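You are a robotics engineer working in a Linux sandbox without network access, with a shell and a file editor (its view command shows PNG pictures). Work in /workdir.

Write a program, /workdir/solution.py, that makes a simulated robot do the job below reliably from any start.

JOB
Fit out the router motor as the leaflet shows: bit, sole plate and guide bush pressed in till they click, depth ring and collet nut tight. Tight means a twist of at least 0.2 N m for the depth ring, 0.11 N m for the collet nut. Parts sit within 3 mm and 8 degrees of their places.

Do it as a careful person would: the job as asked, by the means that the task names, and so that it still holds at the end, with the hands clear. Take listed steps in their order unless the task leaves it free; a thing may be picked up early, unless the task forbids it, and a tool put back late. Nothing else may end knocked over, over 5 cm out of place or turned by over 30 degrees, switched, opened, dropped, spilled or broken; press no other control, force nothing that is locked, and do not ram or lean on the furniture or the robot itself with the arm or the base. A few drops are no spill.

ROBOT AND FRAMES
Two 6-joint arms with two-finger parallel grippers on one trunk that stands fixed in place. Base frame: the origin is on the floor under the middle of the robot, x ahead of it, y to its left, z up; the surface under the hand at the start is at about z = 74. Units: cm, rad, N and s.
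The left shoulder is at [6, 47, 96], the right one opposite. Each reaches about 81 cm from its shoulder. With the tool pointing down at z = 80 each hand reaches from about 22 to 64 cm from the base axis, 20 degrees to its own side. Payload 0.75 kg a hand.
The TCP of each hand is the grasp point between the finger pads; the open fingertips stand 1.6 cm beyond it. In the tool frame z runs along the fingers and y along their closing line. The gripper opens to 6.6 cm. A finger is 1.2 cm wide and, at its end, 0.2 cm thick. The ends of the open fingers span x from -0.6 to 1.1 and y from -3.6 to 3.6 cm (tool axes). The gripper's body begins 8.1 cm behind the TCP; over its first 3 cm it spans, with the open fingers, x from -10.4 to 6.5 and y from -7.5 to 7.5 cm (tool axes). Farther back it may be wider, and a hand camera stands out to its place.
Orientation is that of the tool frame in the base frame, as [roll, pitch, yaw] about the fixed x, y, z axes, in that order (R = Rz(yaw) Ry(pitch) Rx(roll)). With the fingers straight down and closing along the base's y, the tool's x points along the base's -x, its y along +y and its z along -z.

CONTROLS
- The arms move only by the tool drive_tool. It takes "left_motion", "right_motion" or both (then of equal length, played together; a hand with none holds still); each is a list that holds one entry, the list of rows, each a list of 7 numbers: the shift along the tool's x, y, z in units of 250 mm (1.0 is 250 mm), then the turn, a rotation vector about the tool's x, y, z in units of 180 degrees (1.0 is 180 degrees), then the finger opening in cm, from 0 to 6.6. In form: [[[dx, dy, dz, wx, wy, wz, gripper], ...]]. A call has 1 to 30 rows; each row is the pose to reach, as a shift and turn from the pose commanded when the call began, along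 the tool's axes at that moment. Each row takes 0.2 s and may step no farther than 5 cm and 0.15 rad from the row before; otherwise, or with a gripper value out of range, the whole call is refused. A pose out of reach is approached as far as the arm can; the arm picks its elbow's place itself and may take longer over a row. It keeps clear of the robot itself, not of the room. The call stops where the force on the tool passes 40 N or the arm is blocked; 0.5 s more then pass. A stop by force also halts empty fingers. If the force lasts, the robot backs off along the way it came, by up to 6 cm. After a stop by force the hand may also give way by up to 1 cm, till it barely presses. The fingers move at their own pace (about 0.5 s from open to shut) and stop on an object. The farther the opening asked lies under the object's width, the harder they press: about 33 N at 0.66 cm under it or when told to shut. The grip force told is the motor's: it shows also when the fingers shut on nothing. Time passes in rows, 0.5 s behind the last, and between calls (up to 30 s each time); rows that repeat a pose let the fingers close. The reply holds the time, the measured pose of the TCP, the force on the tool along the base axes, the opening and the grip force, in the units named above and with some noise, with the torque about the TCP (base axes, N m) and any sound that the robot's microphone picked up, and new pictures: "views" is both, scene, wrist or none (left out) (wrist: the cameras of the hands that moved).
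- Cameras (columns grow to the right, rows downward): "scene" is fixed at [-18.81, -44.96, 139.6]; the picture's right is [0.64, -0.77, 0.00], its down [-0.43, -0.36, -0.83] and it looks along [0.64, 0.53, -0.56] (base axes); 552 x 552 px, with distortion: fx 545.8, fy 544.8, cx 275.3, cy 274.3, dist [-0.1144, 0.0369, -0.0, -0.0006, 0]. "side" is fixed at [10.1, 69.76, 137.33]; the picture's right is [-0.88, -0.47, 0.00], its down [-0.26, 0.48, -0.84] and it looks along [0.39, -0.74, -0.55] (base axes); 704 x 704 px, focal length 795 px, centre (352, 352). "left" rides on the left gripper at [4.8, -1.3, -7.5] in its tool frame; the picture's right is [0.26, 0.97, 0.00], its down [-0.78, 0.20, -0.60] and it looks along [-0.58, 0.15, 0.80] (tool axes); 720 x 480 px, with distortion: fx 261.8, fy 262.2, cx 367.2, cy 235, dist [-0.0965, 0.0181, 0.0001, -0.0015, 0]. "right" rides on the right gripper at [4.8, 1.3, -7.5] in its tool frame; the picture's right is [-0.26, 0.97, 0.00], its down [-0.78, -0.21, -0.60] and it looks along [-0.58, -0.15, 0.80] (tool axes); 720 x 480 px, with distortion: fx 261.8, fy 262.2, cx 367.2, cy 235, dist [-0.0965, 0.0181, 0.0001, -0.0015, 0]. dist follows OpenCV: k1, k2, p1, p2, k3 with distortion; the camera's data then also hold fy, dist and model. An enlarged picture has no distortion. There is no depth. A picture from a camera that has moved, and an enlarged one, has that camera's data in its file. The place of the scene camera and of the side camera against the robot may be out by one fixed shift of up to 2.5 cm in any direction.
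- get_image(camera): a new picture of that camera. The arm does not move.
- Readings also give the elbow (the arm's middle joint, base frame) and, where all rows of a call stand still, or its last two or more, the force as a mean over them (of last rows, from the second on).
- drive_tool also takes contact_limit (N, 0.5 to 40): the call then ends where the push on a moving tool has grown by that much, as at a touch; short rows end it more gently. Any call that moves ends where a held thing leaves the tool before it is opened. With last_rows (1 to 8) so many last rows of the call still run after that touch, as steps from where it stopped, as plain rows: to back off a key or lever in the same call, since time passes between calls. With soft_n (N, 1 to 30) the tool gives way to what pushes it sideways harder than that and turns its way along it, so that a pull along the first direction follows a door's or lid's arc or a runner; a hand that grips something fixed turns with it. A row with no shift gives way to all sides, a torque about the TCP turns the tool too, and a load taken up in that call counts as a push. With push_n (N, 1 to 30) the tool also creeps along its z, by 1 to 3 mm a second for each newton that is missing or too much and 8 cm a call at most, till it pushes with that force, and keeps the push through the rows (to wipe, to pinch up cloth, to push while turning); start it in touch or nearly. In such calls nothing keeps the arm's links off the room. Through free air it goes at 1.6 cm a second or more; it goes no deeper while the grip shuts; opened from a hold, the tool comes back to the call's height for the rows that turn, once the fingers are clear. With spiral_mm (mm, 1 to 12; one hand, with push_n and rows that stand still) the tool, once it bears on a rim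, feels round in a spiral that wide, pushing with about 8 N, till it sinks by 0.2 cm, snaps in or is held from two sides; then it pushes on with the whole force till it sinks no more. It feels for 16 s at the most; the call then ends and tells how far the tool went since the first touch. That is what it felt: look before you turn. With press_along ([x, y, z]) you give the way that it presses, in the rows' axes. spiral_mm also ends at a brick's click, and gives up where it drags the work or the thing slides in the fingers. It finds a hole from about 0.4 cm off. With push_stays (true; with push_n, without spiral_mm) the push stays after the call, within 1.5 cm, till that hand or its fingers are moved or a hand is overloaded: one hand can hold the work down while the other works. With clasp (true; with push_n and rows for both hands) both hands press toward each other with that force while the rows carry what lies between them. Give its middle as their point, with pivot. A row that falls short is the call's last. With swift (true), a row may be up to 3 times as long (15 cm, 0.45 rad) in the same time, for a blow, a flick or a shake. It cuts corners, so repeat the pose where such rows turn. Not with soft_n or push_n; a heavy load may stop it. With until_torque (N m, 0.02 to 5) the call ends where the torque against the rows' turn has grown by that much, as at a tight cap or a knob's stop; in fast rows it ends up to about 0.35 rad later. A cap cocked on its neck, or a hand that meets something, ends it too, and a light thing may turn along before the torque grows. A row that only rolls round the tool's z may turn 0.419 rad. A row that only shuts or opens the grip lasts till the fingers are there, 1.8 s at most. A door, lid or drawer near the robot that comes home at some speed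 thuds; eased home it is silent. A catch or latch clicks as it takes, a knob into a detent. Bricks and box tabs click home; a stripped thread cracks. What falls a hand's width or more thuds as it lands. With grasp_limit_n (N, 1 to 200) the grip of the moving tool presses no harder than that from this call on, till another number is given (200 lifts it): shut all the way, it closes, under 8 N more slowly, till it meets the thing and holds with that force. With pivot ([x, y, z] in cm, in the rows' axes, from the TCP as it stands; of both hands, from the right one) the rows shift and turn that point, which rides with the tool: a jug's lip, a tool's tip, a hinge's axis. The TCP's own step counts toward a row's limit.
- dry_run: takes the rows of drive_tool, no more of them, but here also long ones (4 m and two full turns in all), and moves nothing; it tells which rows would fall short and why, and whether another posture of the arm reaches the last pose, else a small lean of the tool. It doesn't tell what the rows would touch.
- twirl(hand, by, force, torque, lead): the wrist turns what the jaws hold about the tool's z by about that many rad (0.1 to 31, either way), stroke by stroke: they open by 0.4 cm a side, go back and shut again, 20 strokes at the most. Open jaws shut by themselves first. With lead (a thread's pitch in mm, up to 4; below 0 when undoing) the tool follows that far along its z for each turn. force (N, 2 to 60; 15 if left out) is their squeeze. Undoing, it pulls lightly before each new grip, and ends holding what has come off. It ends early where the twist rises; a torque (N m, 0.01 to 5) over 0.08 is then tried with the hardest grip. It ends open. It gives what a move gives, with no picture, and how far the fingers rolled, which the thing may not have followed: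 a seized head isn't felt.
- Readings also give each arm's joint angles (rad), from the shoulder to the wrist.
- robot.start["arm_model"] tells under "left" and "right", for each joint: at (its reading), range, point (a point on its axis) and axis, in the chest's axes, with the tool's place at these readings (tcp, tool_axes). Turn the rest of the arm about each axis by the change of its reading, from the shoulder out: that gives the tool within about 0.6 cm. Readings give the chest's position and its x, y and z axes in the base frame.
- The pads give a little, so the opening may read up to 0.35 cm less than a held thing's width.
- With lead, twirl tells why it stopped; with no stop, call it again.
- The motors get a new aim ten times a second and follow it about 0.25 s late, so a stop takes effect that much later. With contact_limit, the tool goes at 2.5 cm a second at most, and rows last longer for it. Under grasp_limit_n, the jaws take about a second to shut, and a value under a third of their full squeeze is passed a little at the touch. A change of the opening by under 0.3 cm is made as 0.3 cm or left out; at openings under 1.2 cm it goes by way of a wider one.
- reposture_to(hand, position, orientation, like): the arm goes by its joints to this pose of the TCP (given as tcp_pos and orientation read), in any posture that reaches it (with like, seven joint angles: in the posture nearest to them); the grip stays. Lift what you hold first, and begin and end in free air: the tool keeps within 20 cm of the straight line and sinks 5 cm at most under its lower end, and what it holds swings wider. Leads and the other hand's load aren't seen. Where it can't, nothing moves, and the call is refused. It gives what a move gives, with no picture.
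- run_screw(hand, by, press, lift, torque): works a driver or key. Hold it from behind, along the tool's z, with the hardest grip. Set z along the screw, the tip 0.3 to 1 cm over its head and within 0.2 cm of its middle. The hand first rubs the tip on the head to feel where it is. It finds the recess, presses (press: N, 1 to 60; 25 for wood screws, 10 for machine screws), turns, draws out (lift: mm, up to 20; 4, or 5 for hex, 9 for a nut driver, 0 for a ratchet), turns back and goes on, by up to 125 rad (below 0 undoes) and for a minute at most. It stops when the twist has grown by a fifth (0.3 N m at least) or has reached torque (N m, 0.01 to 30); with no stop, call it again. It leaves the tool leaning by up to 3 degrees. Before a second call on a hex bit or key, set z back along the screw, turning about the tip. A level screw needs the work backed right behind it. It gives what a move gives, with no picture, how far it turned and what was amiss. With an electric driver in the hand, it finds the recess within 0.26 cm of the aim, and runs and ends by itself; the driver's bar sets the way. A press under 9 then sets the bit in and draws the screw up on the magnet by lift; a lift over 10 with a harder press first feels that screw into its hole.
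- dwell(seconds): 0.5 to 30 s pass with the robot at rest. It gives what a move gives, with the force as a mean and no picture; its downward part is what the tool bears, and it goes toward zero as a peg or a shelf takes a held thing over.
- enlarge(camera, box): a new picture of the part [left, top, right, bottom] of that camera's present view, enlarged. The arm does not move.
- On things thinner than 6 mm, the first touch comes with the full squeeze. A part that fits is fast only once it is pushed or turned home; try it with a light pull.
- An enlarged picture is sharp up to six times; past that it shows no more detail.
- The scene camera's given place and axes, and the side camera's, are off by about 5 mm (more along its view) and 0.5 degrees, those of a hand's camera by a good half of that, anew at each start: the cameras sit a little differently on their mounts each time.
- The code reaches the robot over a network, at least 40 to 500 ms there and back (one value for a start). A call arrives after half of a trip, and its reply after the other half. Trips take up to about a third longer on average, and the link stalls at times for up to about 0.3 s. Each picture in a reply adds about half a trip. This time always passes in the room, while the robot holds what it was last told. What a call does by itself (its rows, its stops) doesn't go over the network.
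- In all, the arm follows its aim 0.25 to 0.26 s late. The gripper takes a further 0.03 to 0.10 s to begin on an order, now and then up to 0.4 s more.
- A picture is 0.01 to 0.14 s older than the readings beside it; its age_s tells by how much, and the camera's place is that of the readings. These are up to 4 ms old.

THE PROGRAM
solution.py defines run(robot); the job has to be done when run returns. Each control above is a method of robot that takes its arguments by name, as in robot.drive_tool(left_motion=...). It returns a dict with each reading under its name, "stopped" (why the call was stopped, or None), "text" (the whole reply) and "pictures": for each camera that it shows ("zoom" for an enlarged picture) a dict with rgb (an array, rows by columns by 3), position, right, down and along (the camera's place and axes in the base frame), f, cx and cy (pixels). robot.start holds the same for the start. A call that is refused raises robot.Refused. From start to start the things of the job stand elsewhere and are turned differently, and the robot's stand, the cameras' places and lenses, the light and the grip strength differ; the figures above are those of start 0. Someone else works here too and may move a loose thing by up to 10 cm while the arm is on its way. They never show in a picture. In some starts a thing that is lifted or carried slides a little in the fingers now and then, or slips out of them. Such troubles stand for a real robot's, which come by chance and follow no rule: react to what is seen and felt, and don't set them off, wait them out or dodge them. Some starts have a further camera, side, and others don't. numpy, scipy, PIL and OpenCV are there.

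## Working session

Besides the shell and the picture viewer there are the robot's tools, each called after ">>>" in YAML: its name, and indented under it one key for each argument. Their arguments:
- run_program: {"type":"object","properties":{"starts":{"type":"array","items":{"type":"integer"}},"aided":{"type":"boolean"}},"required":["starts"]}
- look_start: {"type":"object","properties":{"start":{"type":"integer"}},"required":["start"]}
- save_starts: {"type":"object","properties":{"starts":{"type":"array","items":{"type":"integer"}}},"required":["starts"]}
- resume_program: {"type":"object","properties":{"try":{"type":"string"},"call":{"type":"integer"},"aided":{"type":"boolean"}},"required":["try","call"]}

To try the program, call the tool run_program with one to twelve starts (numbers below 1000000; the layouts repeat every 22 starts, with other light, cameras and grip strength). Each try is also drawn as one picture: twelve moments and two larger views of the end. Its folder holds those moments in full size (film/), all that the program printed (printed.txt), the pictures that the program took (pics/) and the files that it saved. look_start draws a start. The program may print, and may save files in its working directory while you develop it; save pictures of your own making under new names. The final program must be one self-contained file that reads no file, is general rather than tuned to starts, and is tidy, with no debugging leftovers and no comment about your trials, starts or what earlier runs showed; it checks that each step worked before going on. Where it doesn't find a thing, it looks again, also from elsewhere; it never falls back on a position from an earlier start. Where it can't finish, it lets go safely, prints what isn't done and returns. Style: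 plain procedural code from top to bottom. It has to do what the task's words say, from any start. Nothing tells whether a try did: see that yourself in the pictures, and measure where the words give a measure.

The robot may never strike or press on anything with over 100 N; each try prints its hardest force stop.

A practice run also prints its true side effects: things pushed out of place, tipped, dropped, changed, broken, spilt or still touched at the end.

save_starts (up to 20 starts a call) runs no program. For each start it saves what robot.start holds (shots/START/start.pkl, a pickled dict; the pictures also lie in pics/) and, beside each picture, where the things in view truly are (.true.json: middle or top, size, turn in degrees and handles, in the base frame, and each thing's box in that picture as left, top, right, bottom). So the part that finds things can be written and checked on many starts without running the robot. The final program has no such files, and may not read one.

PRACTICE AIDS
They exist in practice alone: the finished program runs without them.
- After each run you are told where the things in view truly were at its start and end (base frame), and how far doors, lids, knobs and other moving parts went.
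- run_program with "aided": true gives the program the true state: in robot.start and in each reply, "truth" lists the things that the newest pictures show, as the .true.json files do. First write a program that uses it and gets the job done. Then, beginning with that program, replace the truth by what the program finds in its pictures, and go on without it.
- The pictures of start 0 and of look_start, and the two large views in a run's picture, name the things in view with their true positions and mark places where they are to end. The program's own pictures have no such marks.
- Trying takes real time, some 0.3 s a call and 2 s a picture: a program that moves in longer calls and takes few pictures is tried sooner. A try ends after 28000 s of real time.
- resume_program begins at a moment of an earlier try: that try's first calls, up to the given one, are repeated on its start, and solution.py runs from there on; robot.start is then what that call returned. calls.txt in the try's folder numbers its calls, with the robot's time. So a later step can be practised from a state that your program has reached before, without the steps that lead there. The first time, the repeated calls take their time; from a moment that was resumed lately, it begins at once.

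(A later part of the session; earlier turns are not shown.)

View /workdir/tmp/a.png

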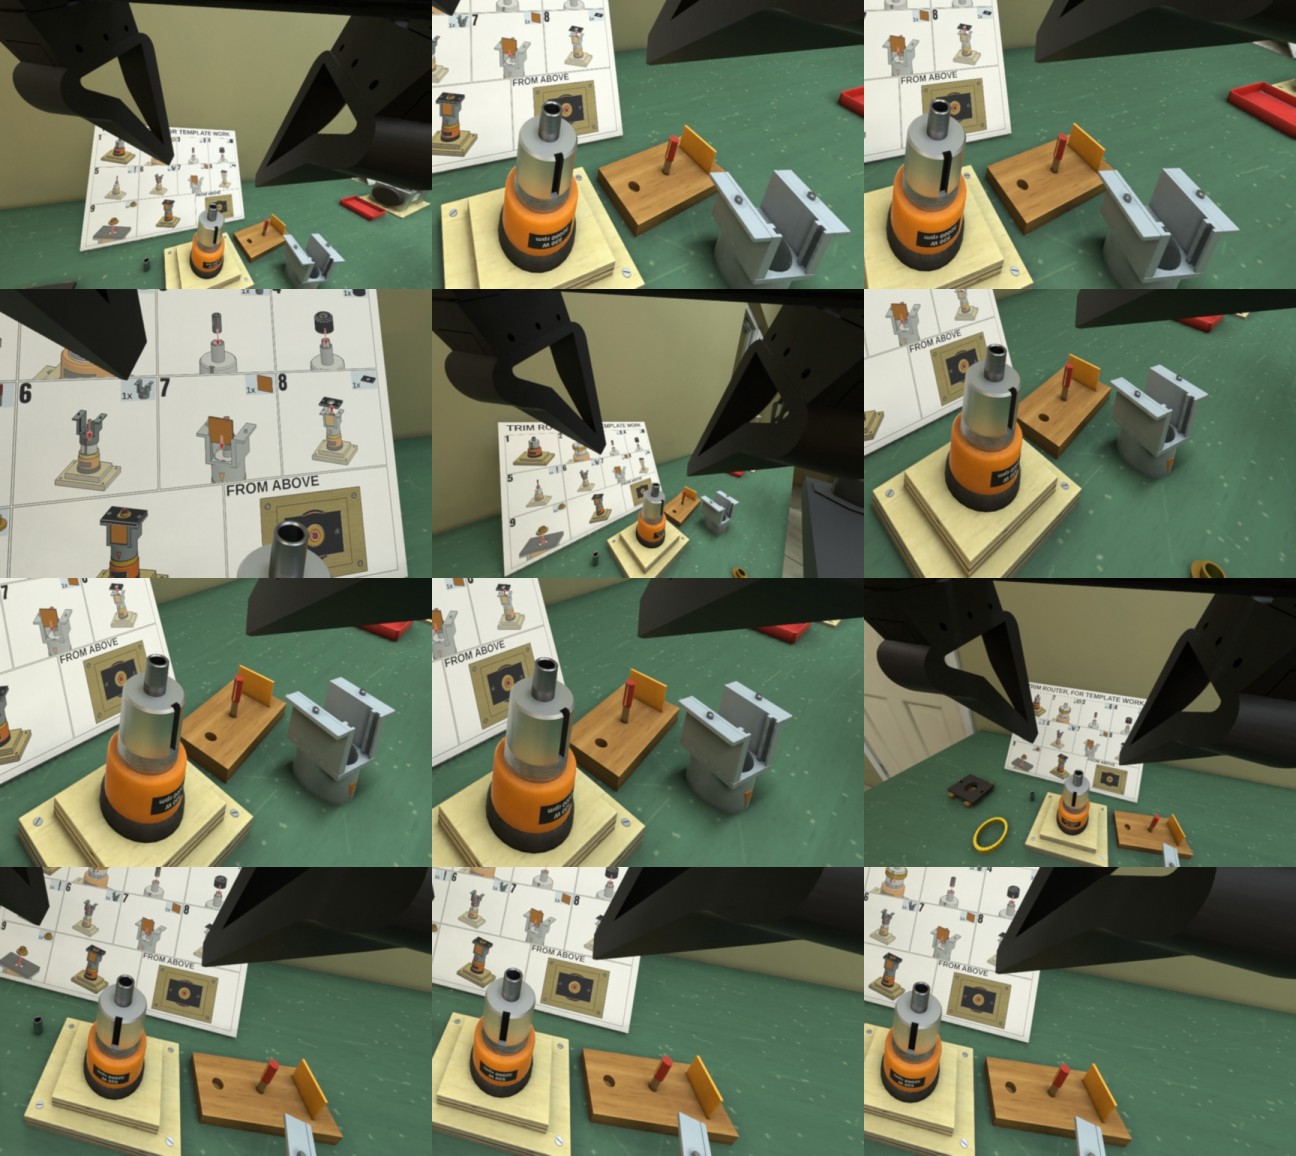

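```bash
cd /workdir/dev && ls && ls parts && wc -l parts/* && cat build.py && cat parts/a_geometry.py parts/b_shapes.py
```

```text
ba.py
base.py
brief.py
build.py
cam.py
ds0.py
exp1.py
exp2.py
exp3.py
fit.py
full.py
hooks.py
kin.py
models.py
off.py
parts
plot.py
sol.py
t.py
t2.py
t3.py
t4.py
t5.py
t6.py
t7.py
t8.py
x1.py
x10.py
x11.py
x12.py
x13.py
x14.py
x15.py
x16.py
x17.py
x2.py
x3.py
x4.py
x5.py
x6.py
x7.py
x8.py
x9.py
a_geometry.py
b_shapes.py
c_arms.py
d_vision.py
e_calibrate.py
f_survey.py
g_plan.py
h_handle.py
   88 parts/a_geometry.py
  146 parts/b_shapes.py
  309 parts/c_arms.py
  154 parts/d_vision.py
   86 parts/e_calibrate.py
  174 parts/f_survey.py
  124 parts/g_plan.py
  341 parts/h_handle.py
 1422 total
#!/usr/bin/env python
# build.py [experiment.py] [state.pkl]: joins the parts (plus dev hooks and an experiment) into solution.py
import sys,glob,base64,zlib
src=''.join(open(f).read() for f in sorted(glob.glob('/workdir/dev/parts/*.py')))
open('/workdir/dev/sol.py','w').write(src)
if len(sys.argv)>1 and sys.argv[1]!='final':
    st=base64.b64encode(zlib.compress(open(sys.argv[2],'rb').read())).decode() if len(sys.argv)>2 else ''
    src+='\n\nSTATE=%r\n'%st+open('/workdir/dev/hooks.py').read()+'\n'+open(sys.argv[1]).read()
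if sys.argv[1:]==['final']: src=''.join(l for l in src.splitlines(True) if not l.rstrip().endswith('#DEV'))
if len(sys.argv)>1: open('/workdir/solution.py','w').write(src)
"""Fits out the trim router as its leaflet shows.

The arms are first calibrated on the motor's jig. Each part is then found with the hand cameras,
picked up with a leaning hand, lined up over its place while both cameras watch, and pressed or
screwed home. Lengths are in cm, angles in rad, poses are 4 x 4 matrices in the base frame.
"""
from itertools import product
from types import SimpleNamespace as Record

import cv2
import numpy as np
from numpy.linalg import inv, norm
from scipy.optimize import least_squares
from scipy.spatial import ConvexHull
from scipy.spatial.transform import Rotation

DEG = np.pi / 180
X, Y, Z = range(3)
HANDS = ("left", "right")
OTHER = {"left": "right", "right": "left"}
SIDE = {"left": 1, "right": -1}
OPEN = 6.6

arms = {}      # hand -> its joints, calibration, grip and load
things = {}    # name -> pose of each thing that stands free, as last seen
fitted = {}    # name -> pose of each part on the motor, the motor included
clicks = []    # the times at which a snap was heard


# ---------------------------------------------------------------- geometry

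def frame(position=(0, 0, 0), axes=np.eye(3)):
    position = np.asarray(position, float)
    pose = np.zeros(np.broadcast_shapes(position.shape[:-1], np.shape(axes)[:-2]) + (4, 4))
    pose[..., :3, :3], pose[..., :3, 3], pose[..., 3, 3] = axes, position, 1
    return pose


def shift(x=0, y=0, z=0):
    return frame(np.stack(np.broadcast_arrays(x, y, z), -1))


def turn(axis, angle):
    i, j = (axis + 1) % 3, (axis + 2) % 3
    pose = np.zeros(np.shape(angle) + (4, 4))
    pose[..., axis, axis] = pose[..., 3, 3] = 1
    pose[..., i, i] = pose[..., j, j] = np.cos(angle)
    pose[..., j, i], pose[..., i, j] = np.sin(angle), -np.sin(angle)
    return pose


def motion(vector):
    """The pose for a shift and a rotation vector."""
    return frame(vector[..., :3], Rotation.from_rotvec(vector[..., 3:]).as_matrix())


def vector_of(pose):
    return np.concatenate([pose[..., :3, 3], Rotation.from_matrix(pose[..., :3, :3]).as_rotvec()], -1)


def apply(pose, points):
    return np.asarray(points) @ pose[..., :3, :3].swapaxes(-1, -2) + (pose[:3, 3] if pose.ndim == 2 else pose[..., None, :3, 3])


def spot(pose):
    return pose[..., :3, 3]


def yaw_of(pose):
    return np.arctan2(pose[1, 0], pose[0, 0])


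def lean_of(pose):
    return np.arccos(np.clip(pose[2, 2], -1, 1))


def wrap(angle):
    return (angle + np.pi) % (2 * np.pi) - np.pi


def between(a, b, count):
    """Poses on the straight way from a to b, b included."""
    return a @ motion(np.linspace(0, 1, count + 1)[1:, None] * vector_of(inv(a) @ b))


def grid(*axes):
    """All combinations of the given values, as one array for each axis."""
    return np.array(list(product(*axes)), float).T


# ---------------------------------------------------------------- shapes
# A shape has edges, which are sought in pictures, and solids, which hide things and are steered round.
# Its origin is the middle of its foot, and z is up as it stands on the motor.

def line(a, b):
    return ("line", np.array(a, float), np.array(b, float))


def rim(radius, z, x=0, y=0):
    return ("rim", np.array([x, y, z], float), radius)


def flank(radius, z0, z1, x=0, y=0):
    return ("flank", np.array([x, y, z0], float), radius, z1 - z0)


def cuboid(x, y, z0, z1):
    corners = [(-x, -y), (x, -y), (x, y), (-x, y)]
    edges = [line((*a, z), (*b, z)) for z in (z0, z1) for a, b in zip(corners, corners[1:] + corners[:1])]
    return edges + [line((*a, z0), (*a, z1)) for a in corners]


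def hull(corners, bore=0):
    corners = np.array(corners, float)
    planes = np.unique(ConvexHull(corners).equations.round(6), axis=0)
    return Record(corners=corners, planes=planes, bore=bore, radius=0, centre=np.zeros(2))


def box(x0, x1, y0, y1, z0, z1, bore=0):
    return hull(list(product((x0, x1), (y0, y1), (z0, z1))), bore)


def drum(radius, z0, z1, bore=0, x=0, y=0):
    corners = [(x + radius * np.cos(a), y + radius * np.sin(a), z) for a in np.arange(16) * np.pi / 8 for z in (z0, z1)]
    planes = np.array([[0, 0, -1, z0], [0, 0, 1, -z1]], float)
    return Record(corners=np.array(corners), planes=planes, bore=bore, radius=radius, centre=np.array([x, y]))


def shape(edges, solids):
    corners = np.vstack([solid.corners for solid in solids])
    middle = (corners.min(0) + corners.max(0)) / 2
    return Record(edges=edges, solids=solids, corners=corners, middle=middle, size=norm(corners - middle, axis=1).max())


def motor_shape():
    edges = cuboid(6, 8, 0, 1.8) + cuboid(4.6, 5.6, 1.8, 3.6)
    edges += [rim(0.375, 1.8, x, y) for x in (-4.8, 4.8) for y in (-6.9, 6.9)]
    edges += [rim(3.5, 3.6), flank(3.5, 3.6, 4.8), flank(3.19, 4.9, 8.0), flank(2.445, 10.2, 13.85), rim(2.445, 13.85),
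              rim(2.255, 14.04), flank(0.868, 14.04, 16.55), rim(0.868, 14.04), rim(0.728, 16.65)]
    edges += [line((-2.42, y, 10.2), (-2.42, y, 13.85)) for y in (-0.35, 0.35)]
    return shape(edges, [box(-6, 6, -8, 8, 0, 1.8), box(-4.6, 4.6, -5.6, 5.6, 0, 3.6), drum(3.5, 3.6, 4.9),
                         drum(3.19, 4.8, 8.3), drum(2.445, 8.2, 13.85), drum(2.255, 8.2, 14.04), drum(0.868, 14, 16.65)])


def base_shape():
    half, inner, rib, wing = 2.895, 2.51, 2.02, 4.49
    sleeve, floor, under, top = 3.6, 4.13, 8.63, 9.07
    edges = [rim(2.9, 0), flank(2.9, 0, sleeve), rim(inner, floor)]
    edges += [line((x, -y, z), (x, y, z)) for x in (-half, half) for y, z in ((half, sleeve), (inner, floor))]
    solids = [drum(2.9, 0, sleeve, inner), box(-half, half, -half, half, sleeve, floor, inner)]
    for s in (1, -1):
        edges += [line((x, s * y, top), (x, s * wing, top)) for x, y in ((-half, rib), (half, inner))]
        edges += [line((-half, s * y, z), (half, s * y, z)) for y, z in ((wing, under), (wing, top), (half, sleeve))]
        edges += [line((-1.92, s * inner, z), (half, s * inner, z)) for z in (floor, top)]
        edges += [line((half, s * inner, floor), (half, s * inner, top))]
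        for x in (-half, half):
            edges += [line((x, s * half, under), (x, s * wing, under)), line((x, s * wing, under), (x, s * wing, top)),
                      line((x, s * half, sleeve), (x, s * half, under))]
        edges += [line((x, s * rib, floor), (x, s * rib, top)) for x in (-half, -2.7, -2.25, -1.92)]
        edges += [line((x, s * rib, top), (x, s * inner, top)) for x in (-2.7, -2.25, -1.92)]
        edges += [rim(0.295, top, 0, s * 3.7), flank(0.295, top, 9.5, 0, s * 3.7), rim(0.18, 9.6, 0, s * 3.7)]
        solids += [box(-half, half, s * inner, s * half, sleeve, top), box(-half, half, s * inner, s * wing, under, top),
                   box(-half, -2.7, s * rib, s * half, floor, top), box(-2.25, -1.92, s * rib, s * half, floor, top),
                   drum(0.295, top, 9.5, 0, 0, s * 3.7)]
    return shape(edges, solids)


def finger_shape(opening):
    edges, solids = [], []
    for s in (1, -1):
        def at(x, y, z):
            return x, s * (opening / 2 + y), z
        edges += [line(at(-0.5, 0, 1.6), at(0.7, 0, 1.6)), line(at(0.7, 0, 1.6), at(0.7, 0.2, 1.6)),
                  line(at(-0.5, 0, 1.6), at(-1.1, 0.17, -0.4)), line(at(0.7, 0.2, 1.6), at(1.3, 0.9, -0.4))]
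        sections = ((1.6, -0.5, 0.7, 0, 0.2), (-3, -1.9, 2.2, 0.39, 1.9), (-5, -2.5, 3.3, 0.55, 2.6), (-7.5, -2, 2.3, 0.6, 2.7))
        solids.append(hull([at(x, y, z) for z, x0, x1, y0, y1 in sections for x in (x0, x1) for y in (y0, y1)]))
    return shape(edges, solids)


SHAPES = {
    "motor": motor_shape(),
    "base": base_shape(),
    "ring": shape([rim(r, z) for r in (2.9, 2.55) for z in (0, 1.4)] + [flank(2.98, 0, 1.4)], [drum(2.9, 0, 1.4, 2.55)]),
    "collet": shape([rim(0.6, 0), rim(0.6, 2.57), flank(0.6, 0, 2.57)], [drum(0.6, 0, 2.57)]),
    "nut": shape([rim(1.3, 0), flank(1.3, 0, 2), rim(1.32, 2), rim(1.125, 2.2), rim(0.56, 2.2)], [drum(1.31, 0, 2), drum(1.125, 0, 2.2)]),
    "bit": shape([rim(0.4, 0), flank(0.4, 0, 3.6), rim(0.5, 3.6), flank(0.5, 3.6, 6.4), rim(0.5, 6.4)], [drum(0.4, 0, 3.7), drum(0.5, 3.6, 6.4)]),
    "shield": shape(cuboid(0.15, 2.3, 0, 4.8), [box(-0.15, 0.15, -2.3, 2.3, 0, 4.8)]),
    "sole": shape(cuboid(2.89, 4.49, 0, 0.77) + [rim(1.5, 0.77), rim(1.19, 0.38), rim(1.19, 0), rim(0.375, 0.77, 0, 3.7), rim(0.375, 0.77, 0, -3.7)],
                  [box(-2.89, 2.89, -4.49, 4.49, 0, 0.38, 1.19), box(-2.89, 2.89, -4.49, 4.49, 0.28, 0.77, 1.5)]),
    "bush": shape([rim(1.45, 0), rim(1.45, 0.39), flank(1.45, 0, 0.39), rim(0.85, 0.39), flank(0.85, 0.39, 1.31), rim(0.85, 1.31), rim(0.63, 1.31)],
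                  [drum(1.45, 0, 0.39, 0.63), drum(0.85, 0, 1.31, 0.63)]),
    "block": shape(cuboid(3.5, 7.5, 0, 1.8) + [rim(0.64, 1.8, 0, 5)], [box(-3.5, 3.5, -7.5, 7.5, 0, 1.8)]),
    "rest": shape([], [box(-3.5, 3.5, -3.5, 3.5, 0, 1.35)]),
    "leaflet": shape([], [hull([(x, y, z) for y in (-21, 21) for x, z in ((-9.65, 0), (9.65, 0), (9.65, 26.5), (8, 26.5))])]),
    "wall": shape([], [box(0, 10, -90, 90, 0, 80)]),
    "trunk": shape([], [box(-30, 19, -70, 70, 0, 84.7)]),
}


def distances(shape, points):
    """How far the points, given in the shape's frame, are from it at the least (below zero inside it)."""
    nearest = np.full(len(points), np.inf)
    for solid in shape.solids:
        away = (points @ solid.planes[:, :3].T + solid.planes[:, 3]).max(1)
        if solid.radius:
            away = np.maximum(away, norm(points[:, :2] - solid.centre, axis=1) - solid.radius)
        if solid.bore:
            away = np.maximum(away, solid.bore - norm(points[:, :2], axis=1))
        nearest = np.minimum(nearest, away)
    return nearest


def through_circle(start, way, radius):
    a, b = (way[:, :2] ** 2).sum(1) + 1e-12, (start * way[:, :2]).sum(1)
    root = np.sqrt(np.maximum(b * b - a * ((start ** 2).sum(1) - radius ** 2), 0))
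    return (-b - root) / a, (-b + root) / a


def hidden(shape, points, eye, slack):
    """Which points the shape, shrunk by the slack, hides from the eye; all in the shape's frame."""
    way, covered = eye - points, np.zeros(len(points), bool)
    for solid in shape.solids:
        rate = way @ solid.planes[:, :3].T + 1e-12
        meets = -(points @ solid.planes[:, :3].T + solid.planes[:, 3] + slack) / rate
        enter, leave = np.where(rate < 0, meets, 0).max(1, initial=0), np.where(rate > 0, meets, 1).min(1, initial=1)
        if solid.radius:
            a, b = through_circle(points[:, :2] - solid.centre, way, solid.radius - slack)
            enter, leave = np.maximum(enter, a), np.minimum(leave, b)
        hit = leave > enter + 1e-7
        if solid.bore:
            a, b = through_circle(points[:, :2], way, solid.bore + slack)
            hit &= (enter < a) | (leave > b)
        covered |= hit
    return covered
```

```bash
cd /workdir/dev && cat parts/c_arms.py parts/d_vision.py
```

```text
# ---------------------------------------------------------------- arms
# Joint angles q are the true ones: the readings plus the offsets found by calibration.

LINKS = ((Z, (0, 0, 0)), (Y, (5.955, 0, 30)), (Y, (0, 0, 20)), (Z, (0, 0, 10)), (Y, (0, 0, 10)), (Z, (0, 0, 9.98)))
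LOWEST, HIGHEST = np.array([[-2.6, -1.5, 0.42, -2.85, 0.14, -2.85], [2.6, 1.16, 2.85, 2.85, 2.12, 2.85]])
READ_SIGNS = {"left": np.array([-1, 1, 1, -1, 1, -1]), "right": np.ones(6)}
STIFFNESS = np.array([150, 200, 200, 27, 100, 8]) * 100.0   # N cm / rad
SAG = np.array([0, 0.019, 0.006, 0, 0.001, 0])                 # how far a joint at rest settles from its command
DRAG = np.array([0.003, 0.017, 0.008, 0.005, 0.006, 0.005])    # how far it trails besides while it moves
NOTICED = np.array([0.002, 0.002, 0.002, 0.01, 0.004, 0.01])   # the least move that is worth a lead
SLOW = np.array([0, 1, 1, 0, 0, 0])                            # the joints that take long to settle by themselves


def shoulder(hand):
    return np.array([6, 47 * SIDE[hand], 96.0])


def link_poses(hand, q):
    poses = [frame(shoulder(hand))]
    for joint, (axis, link) in enumerate(LINKS):
        poses.append(poses[-1] @ turn(axis, q[..., joint]) @ frame(link))
    return poses


def tool_at(hand, q=None):
    return link_poses(hand, arms[hand].q if q is None else q)[-1]


def joints_for(hand, pose):
    """The joint angles, elbow up and wrist bent down, that put the tool at the pose or nearest to it."""
    wrist = spot(pose) - 19.98 * pose[..., :3, Z] - shoulder(hand)
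    upper, crank = np.hypot(5.955, 30), np.arctan2(5.955, 30)
    bend = np.arccos(np.clip(((wrist ** 2).sum(-1) - upper ** 2 - 900) / (60 * upper), -1, 1))
    q1 = np.arctan2(wrist[..., 1], wrist[..., 0])
    q2 = np.arctan2(norm(wrist[..., :2], axis=-1), wrist[..., 2]) - np.arctan2(30 * np.sin(bend), upper + 30 * np.cos(bend)) - crank
    q3 = bend + crank
    rest = turn(Y, -q2 - q3) @ turn(Z, -q1) @ pose
    return np.stack([q1, q2, q3, np.arctan2(rest[..., 1, 2], rest[..., 0, 2]), np.arccos(np.clip(rest[..., 2, 2], -1, 1)),
                     np.arctan2(rest[..., 2, 1], -rest[..., 2, 0])], -1)


def reachable(q):
    return ((q > LOWEST) & (q < HIGHEST)).all(-1)


def strain(q):
    """Grows as the arm comes near full stretch, a straight wrist or a joint's end."""
    near = np.maximum(LOWEST + (0.4, 0.4, 0.6, 1.0, 0.3, 0.8) - q, q - HIGHEST + (0.4, 0.3, 0.4, 1.0, 0.3, 0.8))
    return (np.maximum(near, 0) ** 2 * (5, 5, 8, 2, 15, 2)).sum(-1)


def leaning(yaw, tilt):
    """The tool's axes when it leans from straight down towards the yaw, its camera underneath."""
    return turn(Z, yaw) @ turn(Y, np.pi - tilt)


def bearing(hand, point):
    return np.arctan2(*(point - shoulder(hand))[1::-1])


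def read_pose(reply, hand):
    return frame(reply[hand + "_tcp_pos"], Rotation.from_euler("xyz", reply[hand + "_orientation"]).as_matrix())


def note(reply):
    """Keeps the readings of a reply."""
    for hand, arm in arms.items():
        arm.q = joints_for(hand, read_pose(reply, hand)) + arm.offset
        arm.opening, arm.force = reply[hand + "_opening"], np.array(reply[hand + "_force"])
        arm.torque = np.array(reply[hand + "_torque"])
    if "snap" in reply["text"] or "click" in reply["text"]:
        clicks.append(reply["time"])
    return reply


def take_command(robot, hand):
    """Commands the arm to stay where it is, so that its commanded pose is known."""
    arm = arms[hand]
    q = arm.q - arm.offset - arm.sag
    arm.command = tool_at(hand, q)
    angles = Rotation.from_matrix(arm.command[:3, :3]).as_euler("xyz")
    try:
        note(robot.reposture_to(hand=hand, position=spot(arm.command).tolist(), orientation=angles.tolist(),
                                like=np.insert(q * READ_SIGNS[hand], 2, 0).tolist()))
    except robot.Refused:
        arm.command = tool_at(hand, arm.q - arm.offset)


def send(robot, hand, commands):
    """Plays commanded poses. Returns whether every row ran."""
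    arm, poses = arms[hand], [arms[hand].command]
    for command in commands:
        step = vector_of(inv(poses[-1]) @ command)
        poses += list(between(poses[-1], command, int(max(norm(step[:3]) / 4.5, norm(step[3:]) / 0.14)) + 1))
    for first in range(1, len(poses), 30):
        batch = np.array(poses[first:first + 30])
        rows = vector_of(inv(arm.command) @ batch) / (25, 25, 25, np.pi, np.pi, np.pi)
        rows = np.c_[rows, np.full(len(rows), arm.grip)].tolist()
        reply = note(robot.drive_tool(**{hand + "_motion": [rows]}, views="none"))
        arm.command = batch[-1]
        if reply["stopped"] or "out of reach" in reply["text"]:
            take_command(robot, hand)
            return False
    return True


def yielding(hand, q, force):
    """How far the joints' commands must lead for the tool to push with this force."""
    poses = link_poses(hand, q)
    axes = np.array([pose[:3, axis] for pose, (axis, _) in zip(poses, LINKS)])
    levers = spot(poses[-1]) - spot(np.array(poses[:-1]))
    return np.cross(axes, levers) @ force / STIFFNESS


def follow(robot, hand, path, pace=1.0, free=True, rest=True):
    """Moves through joint angles, each command leading its joint by the lag that friction causes.

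    With rest the lead is dropped at the end, else the joints creep on. In free air the lag is learnt
    anew from where they arrive.
    """
    arm = arms[hand]
    path = np.vstack([arm.q, path])
    steps = vector_of(inv(tool_at(hand, path[:-1])) @ tool_at(hand, path[1:]))
    lengths = np.max([norm(steps[:, :3], axis=1) / 3.5, norm(steps[:, 3:], axis=1) / 0.13, abs(np.diff(path, axis=0)).max(1) / 0.25], 0)
    marks = np.r_[0, np.cumsum(lengths + 1e-9)]
    count = int(marks[-1] / pace) + 2
    speeds = np.minimum(np.minimum(np.arange(count), np.arange(count)[::-1]) + 1, 3)
    times = np.cumsum(speeds) / speeds.sum() * marks[-1]
    aims = np.stack([np.interp(times, marks, angles) for angles in path.T], 1)
    ways = np.clip(np.diff(np.vstack([path[0], aims]), axis=0) / np.diff(np.r_[0, times])[:, None] * marks[-1] / NOTICED, -1, 1)
    last = ways[-1] * SLOW
    aims, ways = np.vstack([aims, path[[-1] * 3]]), np.vstack([ways, ways[-1], last, 0 * last if rest else last])
    done = send(robot, hand, tool_at(hand, aims - arm.offset - arm.sag + ways * arm.drag))
    if done and free:
        miss = np.clip(arm.q - path[-1], -0.01, 0.01) * (abs(last) == 1)
        arm.sag, arm.drag = arm.sag + 0.25 * miss, arm.drag - 0.25 * miss * last
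    return done


def go_straight(robot, hand, goal, **how):
    return follow(robot, hand, joints_for(hand, between(tool_at(hand), goal, 12)), **how)


def rest(robot, hand):
    arm = arms[hand]
    return send(robot, hand, [tool_at(hand, arm.q - arm.offset - arm.sag)])


def approach(robot, hand, goal, way=(0, 0, -1), step=0.13):
    """Closes in on the goal along a way in short steps, steering out all drift. Returns how far short it stays."""
    arm, way = arms[hand], np.array(way, float)
    left = (spot(goal) - spot(tool_at(hand))) @ way
    moving = go_straight(robot, hand, frame(-way * max(left - 0.35, 0)) @ goal, pace=0.3, free=False, rest=False)
    start, lead, trail = arm.command, np.zeros(3), 0
    DEV.extra['trace'] = []  #DEV
    for _ in range(60):
        miss = spot(goal) - spot(tool_at(hand))
        trail, left = max(0, trail + miss @ way - left), miss @ way
        DEV.extra['trace'].append(miss)  #DEV
        if not moving or left < 0.06 or trail > (0.3 if -arm.force @ way > 9 else 0.9):
            break
        aside = np.clip(miss - left * way, -0.25, 0.25)
        ahead = min(step if norm(aside) < 0.1 else step / 2, max(0.6 * left, 0.08))
        lead, trail = lead + 0.4 * aside + ahead * way, 0.9 * trail + ahead
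        moving = send(robot, hand, [frame(lead + 0.7 * aside) @ start])
    rest(robot, hand)
    return left


def bear_down(robot, hand, most):
    """Pushes straight down, harder and harder, till something snaps. Returns whether it did."""
    arm, start, heard = arms[hand], tool_at(hand), len(clicks)
    push = np.zeros(3)
    for force in np.r_[np.arange(4, most, 2.5), most, most]:
        push += 0.5 * ((0, 0, force) - arm.force)
        sunk = start[2, 3] - tool_at(hand)[2, 3]
        q = joints_for(hand, shift(z=-sunk) @ start)
        if len(clicks) > heard or sunk > 0.9 or not send(robot, hand, [tool_at(hand, q - arm.offset - arm.sag - yielding(hand, q, push))] * 2):
            break
    say('pressed', force, arm.force, 'sunk %.2f' % sunk)  #DEV
    rest(robot, hand)
    return len(clicks) > heard


def set_grip(robot, hand, opening):
    arm = arms[hand]
    arm.grip = opening
    send(robot, hand, [arm.command] * 3)
    return arm.opening


# ---------------------------------------------------------------- keeping clear

def hand_spheres(hand, opening):
    """The hand as spheres (x, y, z, radius) in the tool frame."""
    spheres = [(x, s * (opening / 2 + y), 1.6 - back, 0)
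               for back in (0, 0.4, 0.8, 1.3, 2, 2.8, 3.7, 4.7, 5.7, 6.7, 8) for s in (1, -1)
               for x in (-0.5 - 0.3 * min(back, 6.7), 0.1, 0.7 + 0.33 * back * (back < 7)) for y in (0.086 * back, min(0.2 + 0.36 * back, 2.7))]
    spheres += [(x, y, -8.9, 1.4) for x in (-0.9, 0.9) for y in np.linspace(-6.5, 6.5, 8)]
    spheres += [(5.3, -1.3 * SIDE[hand], -8.3, 1.4), (2.8, 0, -9.5, 1.5), (-8.6, 0, -11.2, 3.2), (-4, 0, -11.5, 2.6),
                (-0.5, 0, -11.5, 3), (0, 0, -15.5, 3.8), (0, 0, -20, 4.5)]
    return np.array(spheres)


def arm_spheres(hand, q, opening):
    """Centres for each row of joint angles, and radii, of spheres that cover the arm."""
    poses, spheres = link_poses(hand, q), hand_spheres(hand, opening)
    forearm = [spot(poses[2]) + k * (spot(poses[4]) - spot(poses[2])) for k in np.linspace(0, 0.85, 7)]
    return np.concatenate([apply(poses[-1], spheres[:, :3]), np.stack(forearm, -2)], -2), np.r_[spheres[:, 3], [4.2] * 7]


def bench_height():
    return fitted["motor"][2, 3] if fitted else 74.0


def room_for(points, radii, skip=()):
    """For each row of spheres, the least distance to the things that aren't skipped."""
    gaps = np.full(points.shape[:-1], 9.0)
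    for name, pose in {**things, **fitted}.items():
        near = norm(points - apply(pose, SHAPES[name].middle), axis=-1) < SHAPES[name].size + radii + 5
        if name not in skip and near.any():
            away = distances(SHAPES[name], apply(inv(pose), points[near])) - np.broadcast_to(radii, near.shape)[near]
            gaps[near] = np.minimum(gaps[near], away)
    return gaps.min(-1)


def room_between(points, radii, hand, q):
    """For each row of spheres, the least distance to an arm at the joint angles q."""
    centres, sizes = arm_spheres(hand, q, OPEN)
    keep = (sizes > 0) | (np.arange(len(sizes)) % 7 == 0)
    few = (radii > 0) | (np.arange(len(radii)) % 7 == 0)
    return (norm(points[:, few, None] - centres[keep], axis=-1) - radii[few, None] - sizes[keep]).min((1, 2))


def room(hand, q, opening=None, skip=(), load=None, alone=False):
    """For each row of joint angles, the clearance of the arm and of its load (name, pose in the tool)."""
    points, radii = arm_spheres(hand, q, arms[hand].opening if opening is None else opening)
    gaps = room_for(points, radii, skip)
    lows = points[..., 2] - radii - bench_height()
    gaps = np.minimum(gaps, np.where(radii > 0, lows, 6 * lows).min(-1))
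    if load:
        carried = apply(tool_at(hand, q) @ load[1], SHAPES[load[0]].corners)
        gaps = np.min([gaps, room_for(carried, 0.3, skip), carried[..., 2].min(-1) - bench_height()], 0)
    if not alone:
        gaps = np.minimum(gaps, room_between(points, radii, OTHER[hand], arms[OTHER[hand]].q) - 1.5)
    return gaps


def lifted(hand, q):
    """Joint angles for the same tool pose, raised and drawn towards the shoulder by various amounts."""
    pose = tool_at(hand, q)
    up, back = grid((0, 5, 11, 18, 26), (0, 6, 14))
    angle = bearing(hand, spot(pose))
    options = joints_for(hand, shift(-back * np.cos(angle), -back * np.sin(angle), up) @ pose)
    return np.vstack([q, options[1:][reachable(options[1:])]])


def travel(robot, hand, goal):
    """Goes to joint angles by the shortest way that gives all things a wide berth."""
    arm = arms[hand]
    ends = room(hand, np.array([arm.q, goal]), load=arm.load)
    least, best = min(1.0, ends.min() - 0.15), None

    def leg(a, b):
        path = np.linspace(a, b, int(abs(b - a).max() / 0.04) + 3)
        gaps, places = room(hand, path, load=arm.load), spot(tool_at(hand, path))
        steps = norm(np.diff(places, axis=0), axis=1) + 4 * abs(b - a).max() / len(path)
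        return (steps * (1 + np.maximum(5 - gaps[1:], 0) ** 2 / 3)).sum() if gaps.min() > least else np.inf

    outs = [(leg(arm.q, q), q) for q in lifted(hand, arm.q)]
    ins = [(leg(q, goal), q) for q in lifted(hand, goal)]
    for (first, a), (last, b) in sorted(product(outs, ins), key=lambda pair: pair[0][0] + pair[1][0]):
        bound = first + last + norm(spot(tool_at(hand, a)) - spot(tool_at(hand, b))) + 4 * abs(b - a).max()
        if bound < (0.9 * best[0] if best else np.inf):
            cost = first + last + leg(a, b)
            if cost < (best[0] if best else np.inf):
                best = cost, [arm.q, a, b, goal]
    if not best:
        say('NO WAY', hand, ends)  #DEV
        return False
    path = np.vstack([np.linspace(a, b, 12)[1:] for a, b in zip(best[1], best[1][1:])])
    return follow(robot, hand, path)


def open_to(robot, hand, opening):
    """Sets the empty fingers, after drawing them back to where they have room for it."""
    if arms[hand].grip != opening:
        q = joints_for(hand, tool_at(hand) @ shift(z=-np.arange(0, 13, 1.5)))
        gaps = np.min([room(hand, q, width) for width in np.linspace(arms[hand].opening, opening, 6)], 0)
        nearest = np.argmax(np.minimum(gaps, 0.8))
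        if nearest == 0 or travel(robot, hand, q[nearest]):
            set_grip(robot, hand, opening)
    return arms[hand].grip == opening


def park(robot, hand):
    """Takes the hand up and aside, out of the other's way."""
    goal = joints_for(hand, shift(30, 34 * SIDE[hand], 106) @ leaning(-0.4 * SIDE[hand], 0.3))
    return abs(goal - arms[hand].q).max() < 0.1 or travel(robot, hand, goal)


def reach_for(robot, hand, goal, opening=None):
    """Travels to joint angles with the fingers at an opening. The other hand is parked first if it is near the way."""
    other, way = OTHER[hand], np.linspace(arms[hand].q, goal, 8)
    if room_between(*arm_spheres(hand, way, OPEN), other, arms[other].q).min() < 9:
        park(robot, other)
    return (opening is None or open_to(robot, hand, opening)) and travel(robot, hand, goal)


# ---------------------------------------------------------------- seeing
# A shape is fitted by moving its edges onto the changes of colour in the pictures.

def camera_pose(picture):
    u, _, vt = np.linalg.svd(np.array([picture["right"], picture["down"], picture["along"]], float).T)
    return frame(picture["position"], u @ vt)


def place_view(view):
    """Sets the pose of a hand camera's view by the arm's calibration."""
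    arm = arms[view.hand]
    view.tool = tool_at(view.hand, view.readings + arm.offset)
    view.pose = view.tool @ arm.mount @ motion(arm.mount_error)
    return view


def take_view(robot, hand, window):
    picture = robot.enlarge(camera=hand, box=[int(round(edge)) for edge in window])["pictures"]["zoom"]
    readings = joints_for(hand, camera_pose(picture) @ inv(arms[hand].mount))
    image = cv2.GaussianBlur(picture["rgb"].astype(np.float32), (0, 0), 0.8)
    return place_view(Record(hand=hand, readings=readings, opening=arms[hand].opening, image=image, slopes=None,
                             focal=picture["f"], centre=np.array([picture["cx"], picture["cy"]])))


def look_at(robot, hand, point, radius):
    """An enlarged view of what lies within the radius of a point."""
    arm = arms[hand]
    x, y, depth = apply(inv(tool_at(hand) @ arm.mount @ motion(arm.mount_error)), point)
    middle = cv2.projectPoints(np.array([[x, y, depth]]), np.zeros(3), np.zeros(3), *arm.lens)[0].ravel()
    half = np.clip(arm.lens[0][0, 0] * radius / depth, 40, 240) * np.array([1.5, 1])
    middle = np.clip(middle, half, (720, 480) - half)
    return take_view(robot, hand, [*(middle - half), *(middle + half)])


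def pixels(view, points):
    seen = apply(inv(view.pose), points)
    return view.focal * seen[..., :2] / np.maximum(seen[..., 2:], 1e-3) + view.centre


def on_level(view, pixel, height):
    """Where the ray through a pixel meets a level plane."""
    way = view.pose[:3, :3] @ np.r_[(pixel - view.centre) / view.focal, 1]
    return spot(view.pose) + way * (height - view.pose[2, 3]) / way[2]


def outline(shape, eye, spacing):
    """Points on a shape's edges, and the edges' directions there."""
    points, ways = [], []
    for kind, start, *sizes in shape.edges:
        if kind == "rim":
            count = max(8, int(2 * np.pi * sizes[0] / spacing))
            circle = turn(Z, (np.arange(count) + 0.5) * 2 * np.pi / count)
            points.append(start + sizes[0] * circle[:, :3, X])
            ways.append(circle[:, :3, Y])
            continue
        segments = [(start, sizes[0] - start)]
        if kind == "flank":
            x, y = eye[:2] - start[:2]
            angles = np.arctan2(y, x) + np.arccos(min(1, sizes[0] / np.hypot(x, y))) * np.array([-1, 1])
            segments = [(start + sizes[0] * way, np.array([0, 0, sizes[1]])) for way in turn(Z, angles)[:, :3, X]]
        for foot, way in segments:
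            steps = np.linspace(0, 1, max(1, int(norm(way) / spacing)) + 2)[1:-1]
            points.append(foot + steps[:, None] * way)
            ways.append(np.tile(way / norm(way), (len(steps), 1)))
    return np.vstack(points), np.vstack(ways)


def edges_in_view(view, shape, pose, screens, spacing=5):
    """The edge points that show: in the shape's frame, as pixels, and their normals in the picture."""
    eye = apply(inv(pose), spot(view.pose))
    scale = view.focal / norm(eye - shape.middle)
    points, ways = outline(shape, eye, spacing / scale)
    places = apply(pose, points)
    seen = pixels(view, places)
    along = (pixels(view, apply(pose, points + 0.01 * ways)) - seen) / 0.01
    length = norm(along, axis=1)
    keep = ((seen > 3) & (seen < np.array(view.image.shape[1::-1]) - 4)).all(1) & (length > 0.2 * scale)
    keep[keep] = ~hidden(shape, points[keep], eye, 0.03)
    for screen, at in screens:
        keep[keep] = ~hidden(screen, apply(inv(at), places[keep]), apply(inv(at), spot(view.pose)), -0.03)
    return points[keep], seen[keep], along[keep, ::-1] * (-1, 1) / length[keep, None]


def changes_across(view, seen, normals, reach):
    """Offsets along each normal at which the colour changes fastest, and their weights."""
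    offsets = np.arange(-reach - 2, reach + 3)
    colours = 0
    for aside in (-1.5, 0, 1.5):
        at = seen[:, None] + offsets[:, None] * normals[:, None] + aside * normals[:, None, ::-1] * (1, -1)
        colours = colours + cv2.remap(view.image, at.astype(np.float32), None, cv2.INTER_LINEAR, borderMode=cv2.BORDER_REPLICATE) / 3
    slope = norm(colours[:, 2:] - colours[:, :-2], axis=2) / 2
    a, b, c = slope[:, :-2], slope[:, 1:-1], slope[:, 2:]
    peak = (b >= a) & (b > c)
    return offsets[2:-2] + peak * 0.5 * (a - c) / np.minimum(a - 2 * b + c, -1e-6), peak * b * b / (b * b + 36)


def fit(views, shape, pose, doubt, reach=16, screens=()):
    """Fits a shape near a pose. Doubt is how far off each of its six coordinates may be.

    Returns the pose, the share of edge points that were found, and the covariance about the shape's middle.
    """
    pivot, prior = frame(shape.middle), np.diag(1 / np.square(doubt))
    change, blur = np.zeros(6), reach / 2

    def moved(by):
        return pose @ pivot @ motion(by) @ inv(pivot)

    while True:
        rows = []
        for view in views:
            points, seen, normals = edges_in_view(view, shape, moved(change), screens)
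            if len(points) > 2:
                rates = ((pixels(view, apply(moved(change + 1e-4 * np.eye(6)), points)) - seen) * normals).sum(2).T / 1e-4
                rows.append((rates, *changes_across(view, seen, normals, int(2 * blur) + 2)))
        if not rows:
            return pose, 0.0, inv(prior)
        rates, offsets, weights = (np.vstack(column) for column in zip(*rows))
        step = np.zeros(6)
        for _ in range(5):
            pull = weights * np.exp(-0.5 * ((offsets - (rates @ step)[:, None]) / blur) ** 2)
            found = pull.sum(1) / (pull.sum(1) + 0.15)
            weighted = rates.T * found / (8 * blur ** 2)
            step = np.linalg.solve(weighted @ rates + prior, weighted @ ((pull * offsets).sum(1) / (pull.sum(1) + 1e-9)) - prior @ change)
        change += step
        if blur <= 1:
            return moved(change), float(found.mean()), inv(weighted @ rates + prior)
        blur = max(1, 0.7 * blur)


def slide(view, shape, pose, reach, screens=()):
    """Slides a shape across the view, by up to reach cm, to where its edges match best. Returns pose and score."""
    _, seen, normals = edges_in_view(view, shape, pose, screens, 7)
    if len(seen) < 3:
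        return pose, 0.0
    if view.slopes is None:
        small = cv2.pyrDown(view.image)
        across, down = cv2.Sobel(small, -1, 1, 0) / 8, cv2.Sobel(small, -1, 0, 1) / 8
        slopes = np.array([norm(across * np.cos(a) + down * np.sin(a), axis=2) for a in np.arange(8) * np.pi / 8], np.float32)
        slopes = np.maximum(slopes - 1.2 * np.roll(slopes, 4, 0), 0)
        view.slopes = np.array([cv2.GaussianBlur(slope / (slope + 8), (0, 0), 1.2) for slope in slopes])
    step = 2 * apply(inv(view.pose) @ pose, shape.middle)[2] / view.focal
    span = int(np.clip(reach / step, 1, 90))
    padded = np.pad(view.slopes, ((0, 0), (span, span), (span, span)))
    ways = np.round(np.arctan2(normals[:, 1], normals[:, 0]) * 8 / np.pi).astype(int) % 8
    scores = sum(padded[way, row:row + 2 * span + 1, column:column + 2 * span + 1]
                 for way, (column, row) in zip(ways, np.round(seen / 2).astype(int)))
    row, column = np.unravel_index(scores.argmax(), scores.shape)
    return frame(view.pose[:3, :2] @ (column - span, row - span) * step) @ pose, float(scores.max() / len(seen))


def fingers_in(view):
    return finger_shape(view.opening), view.tool
```

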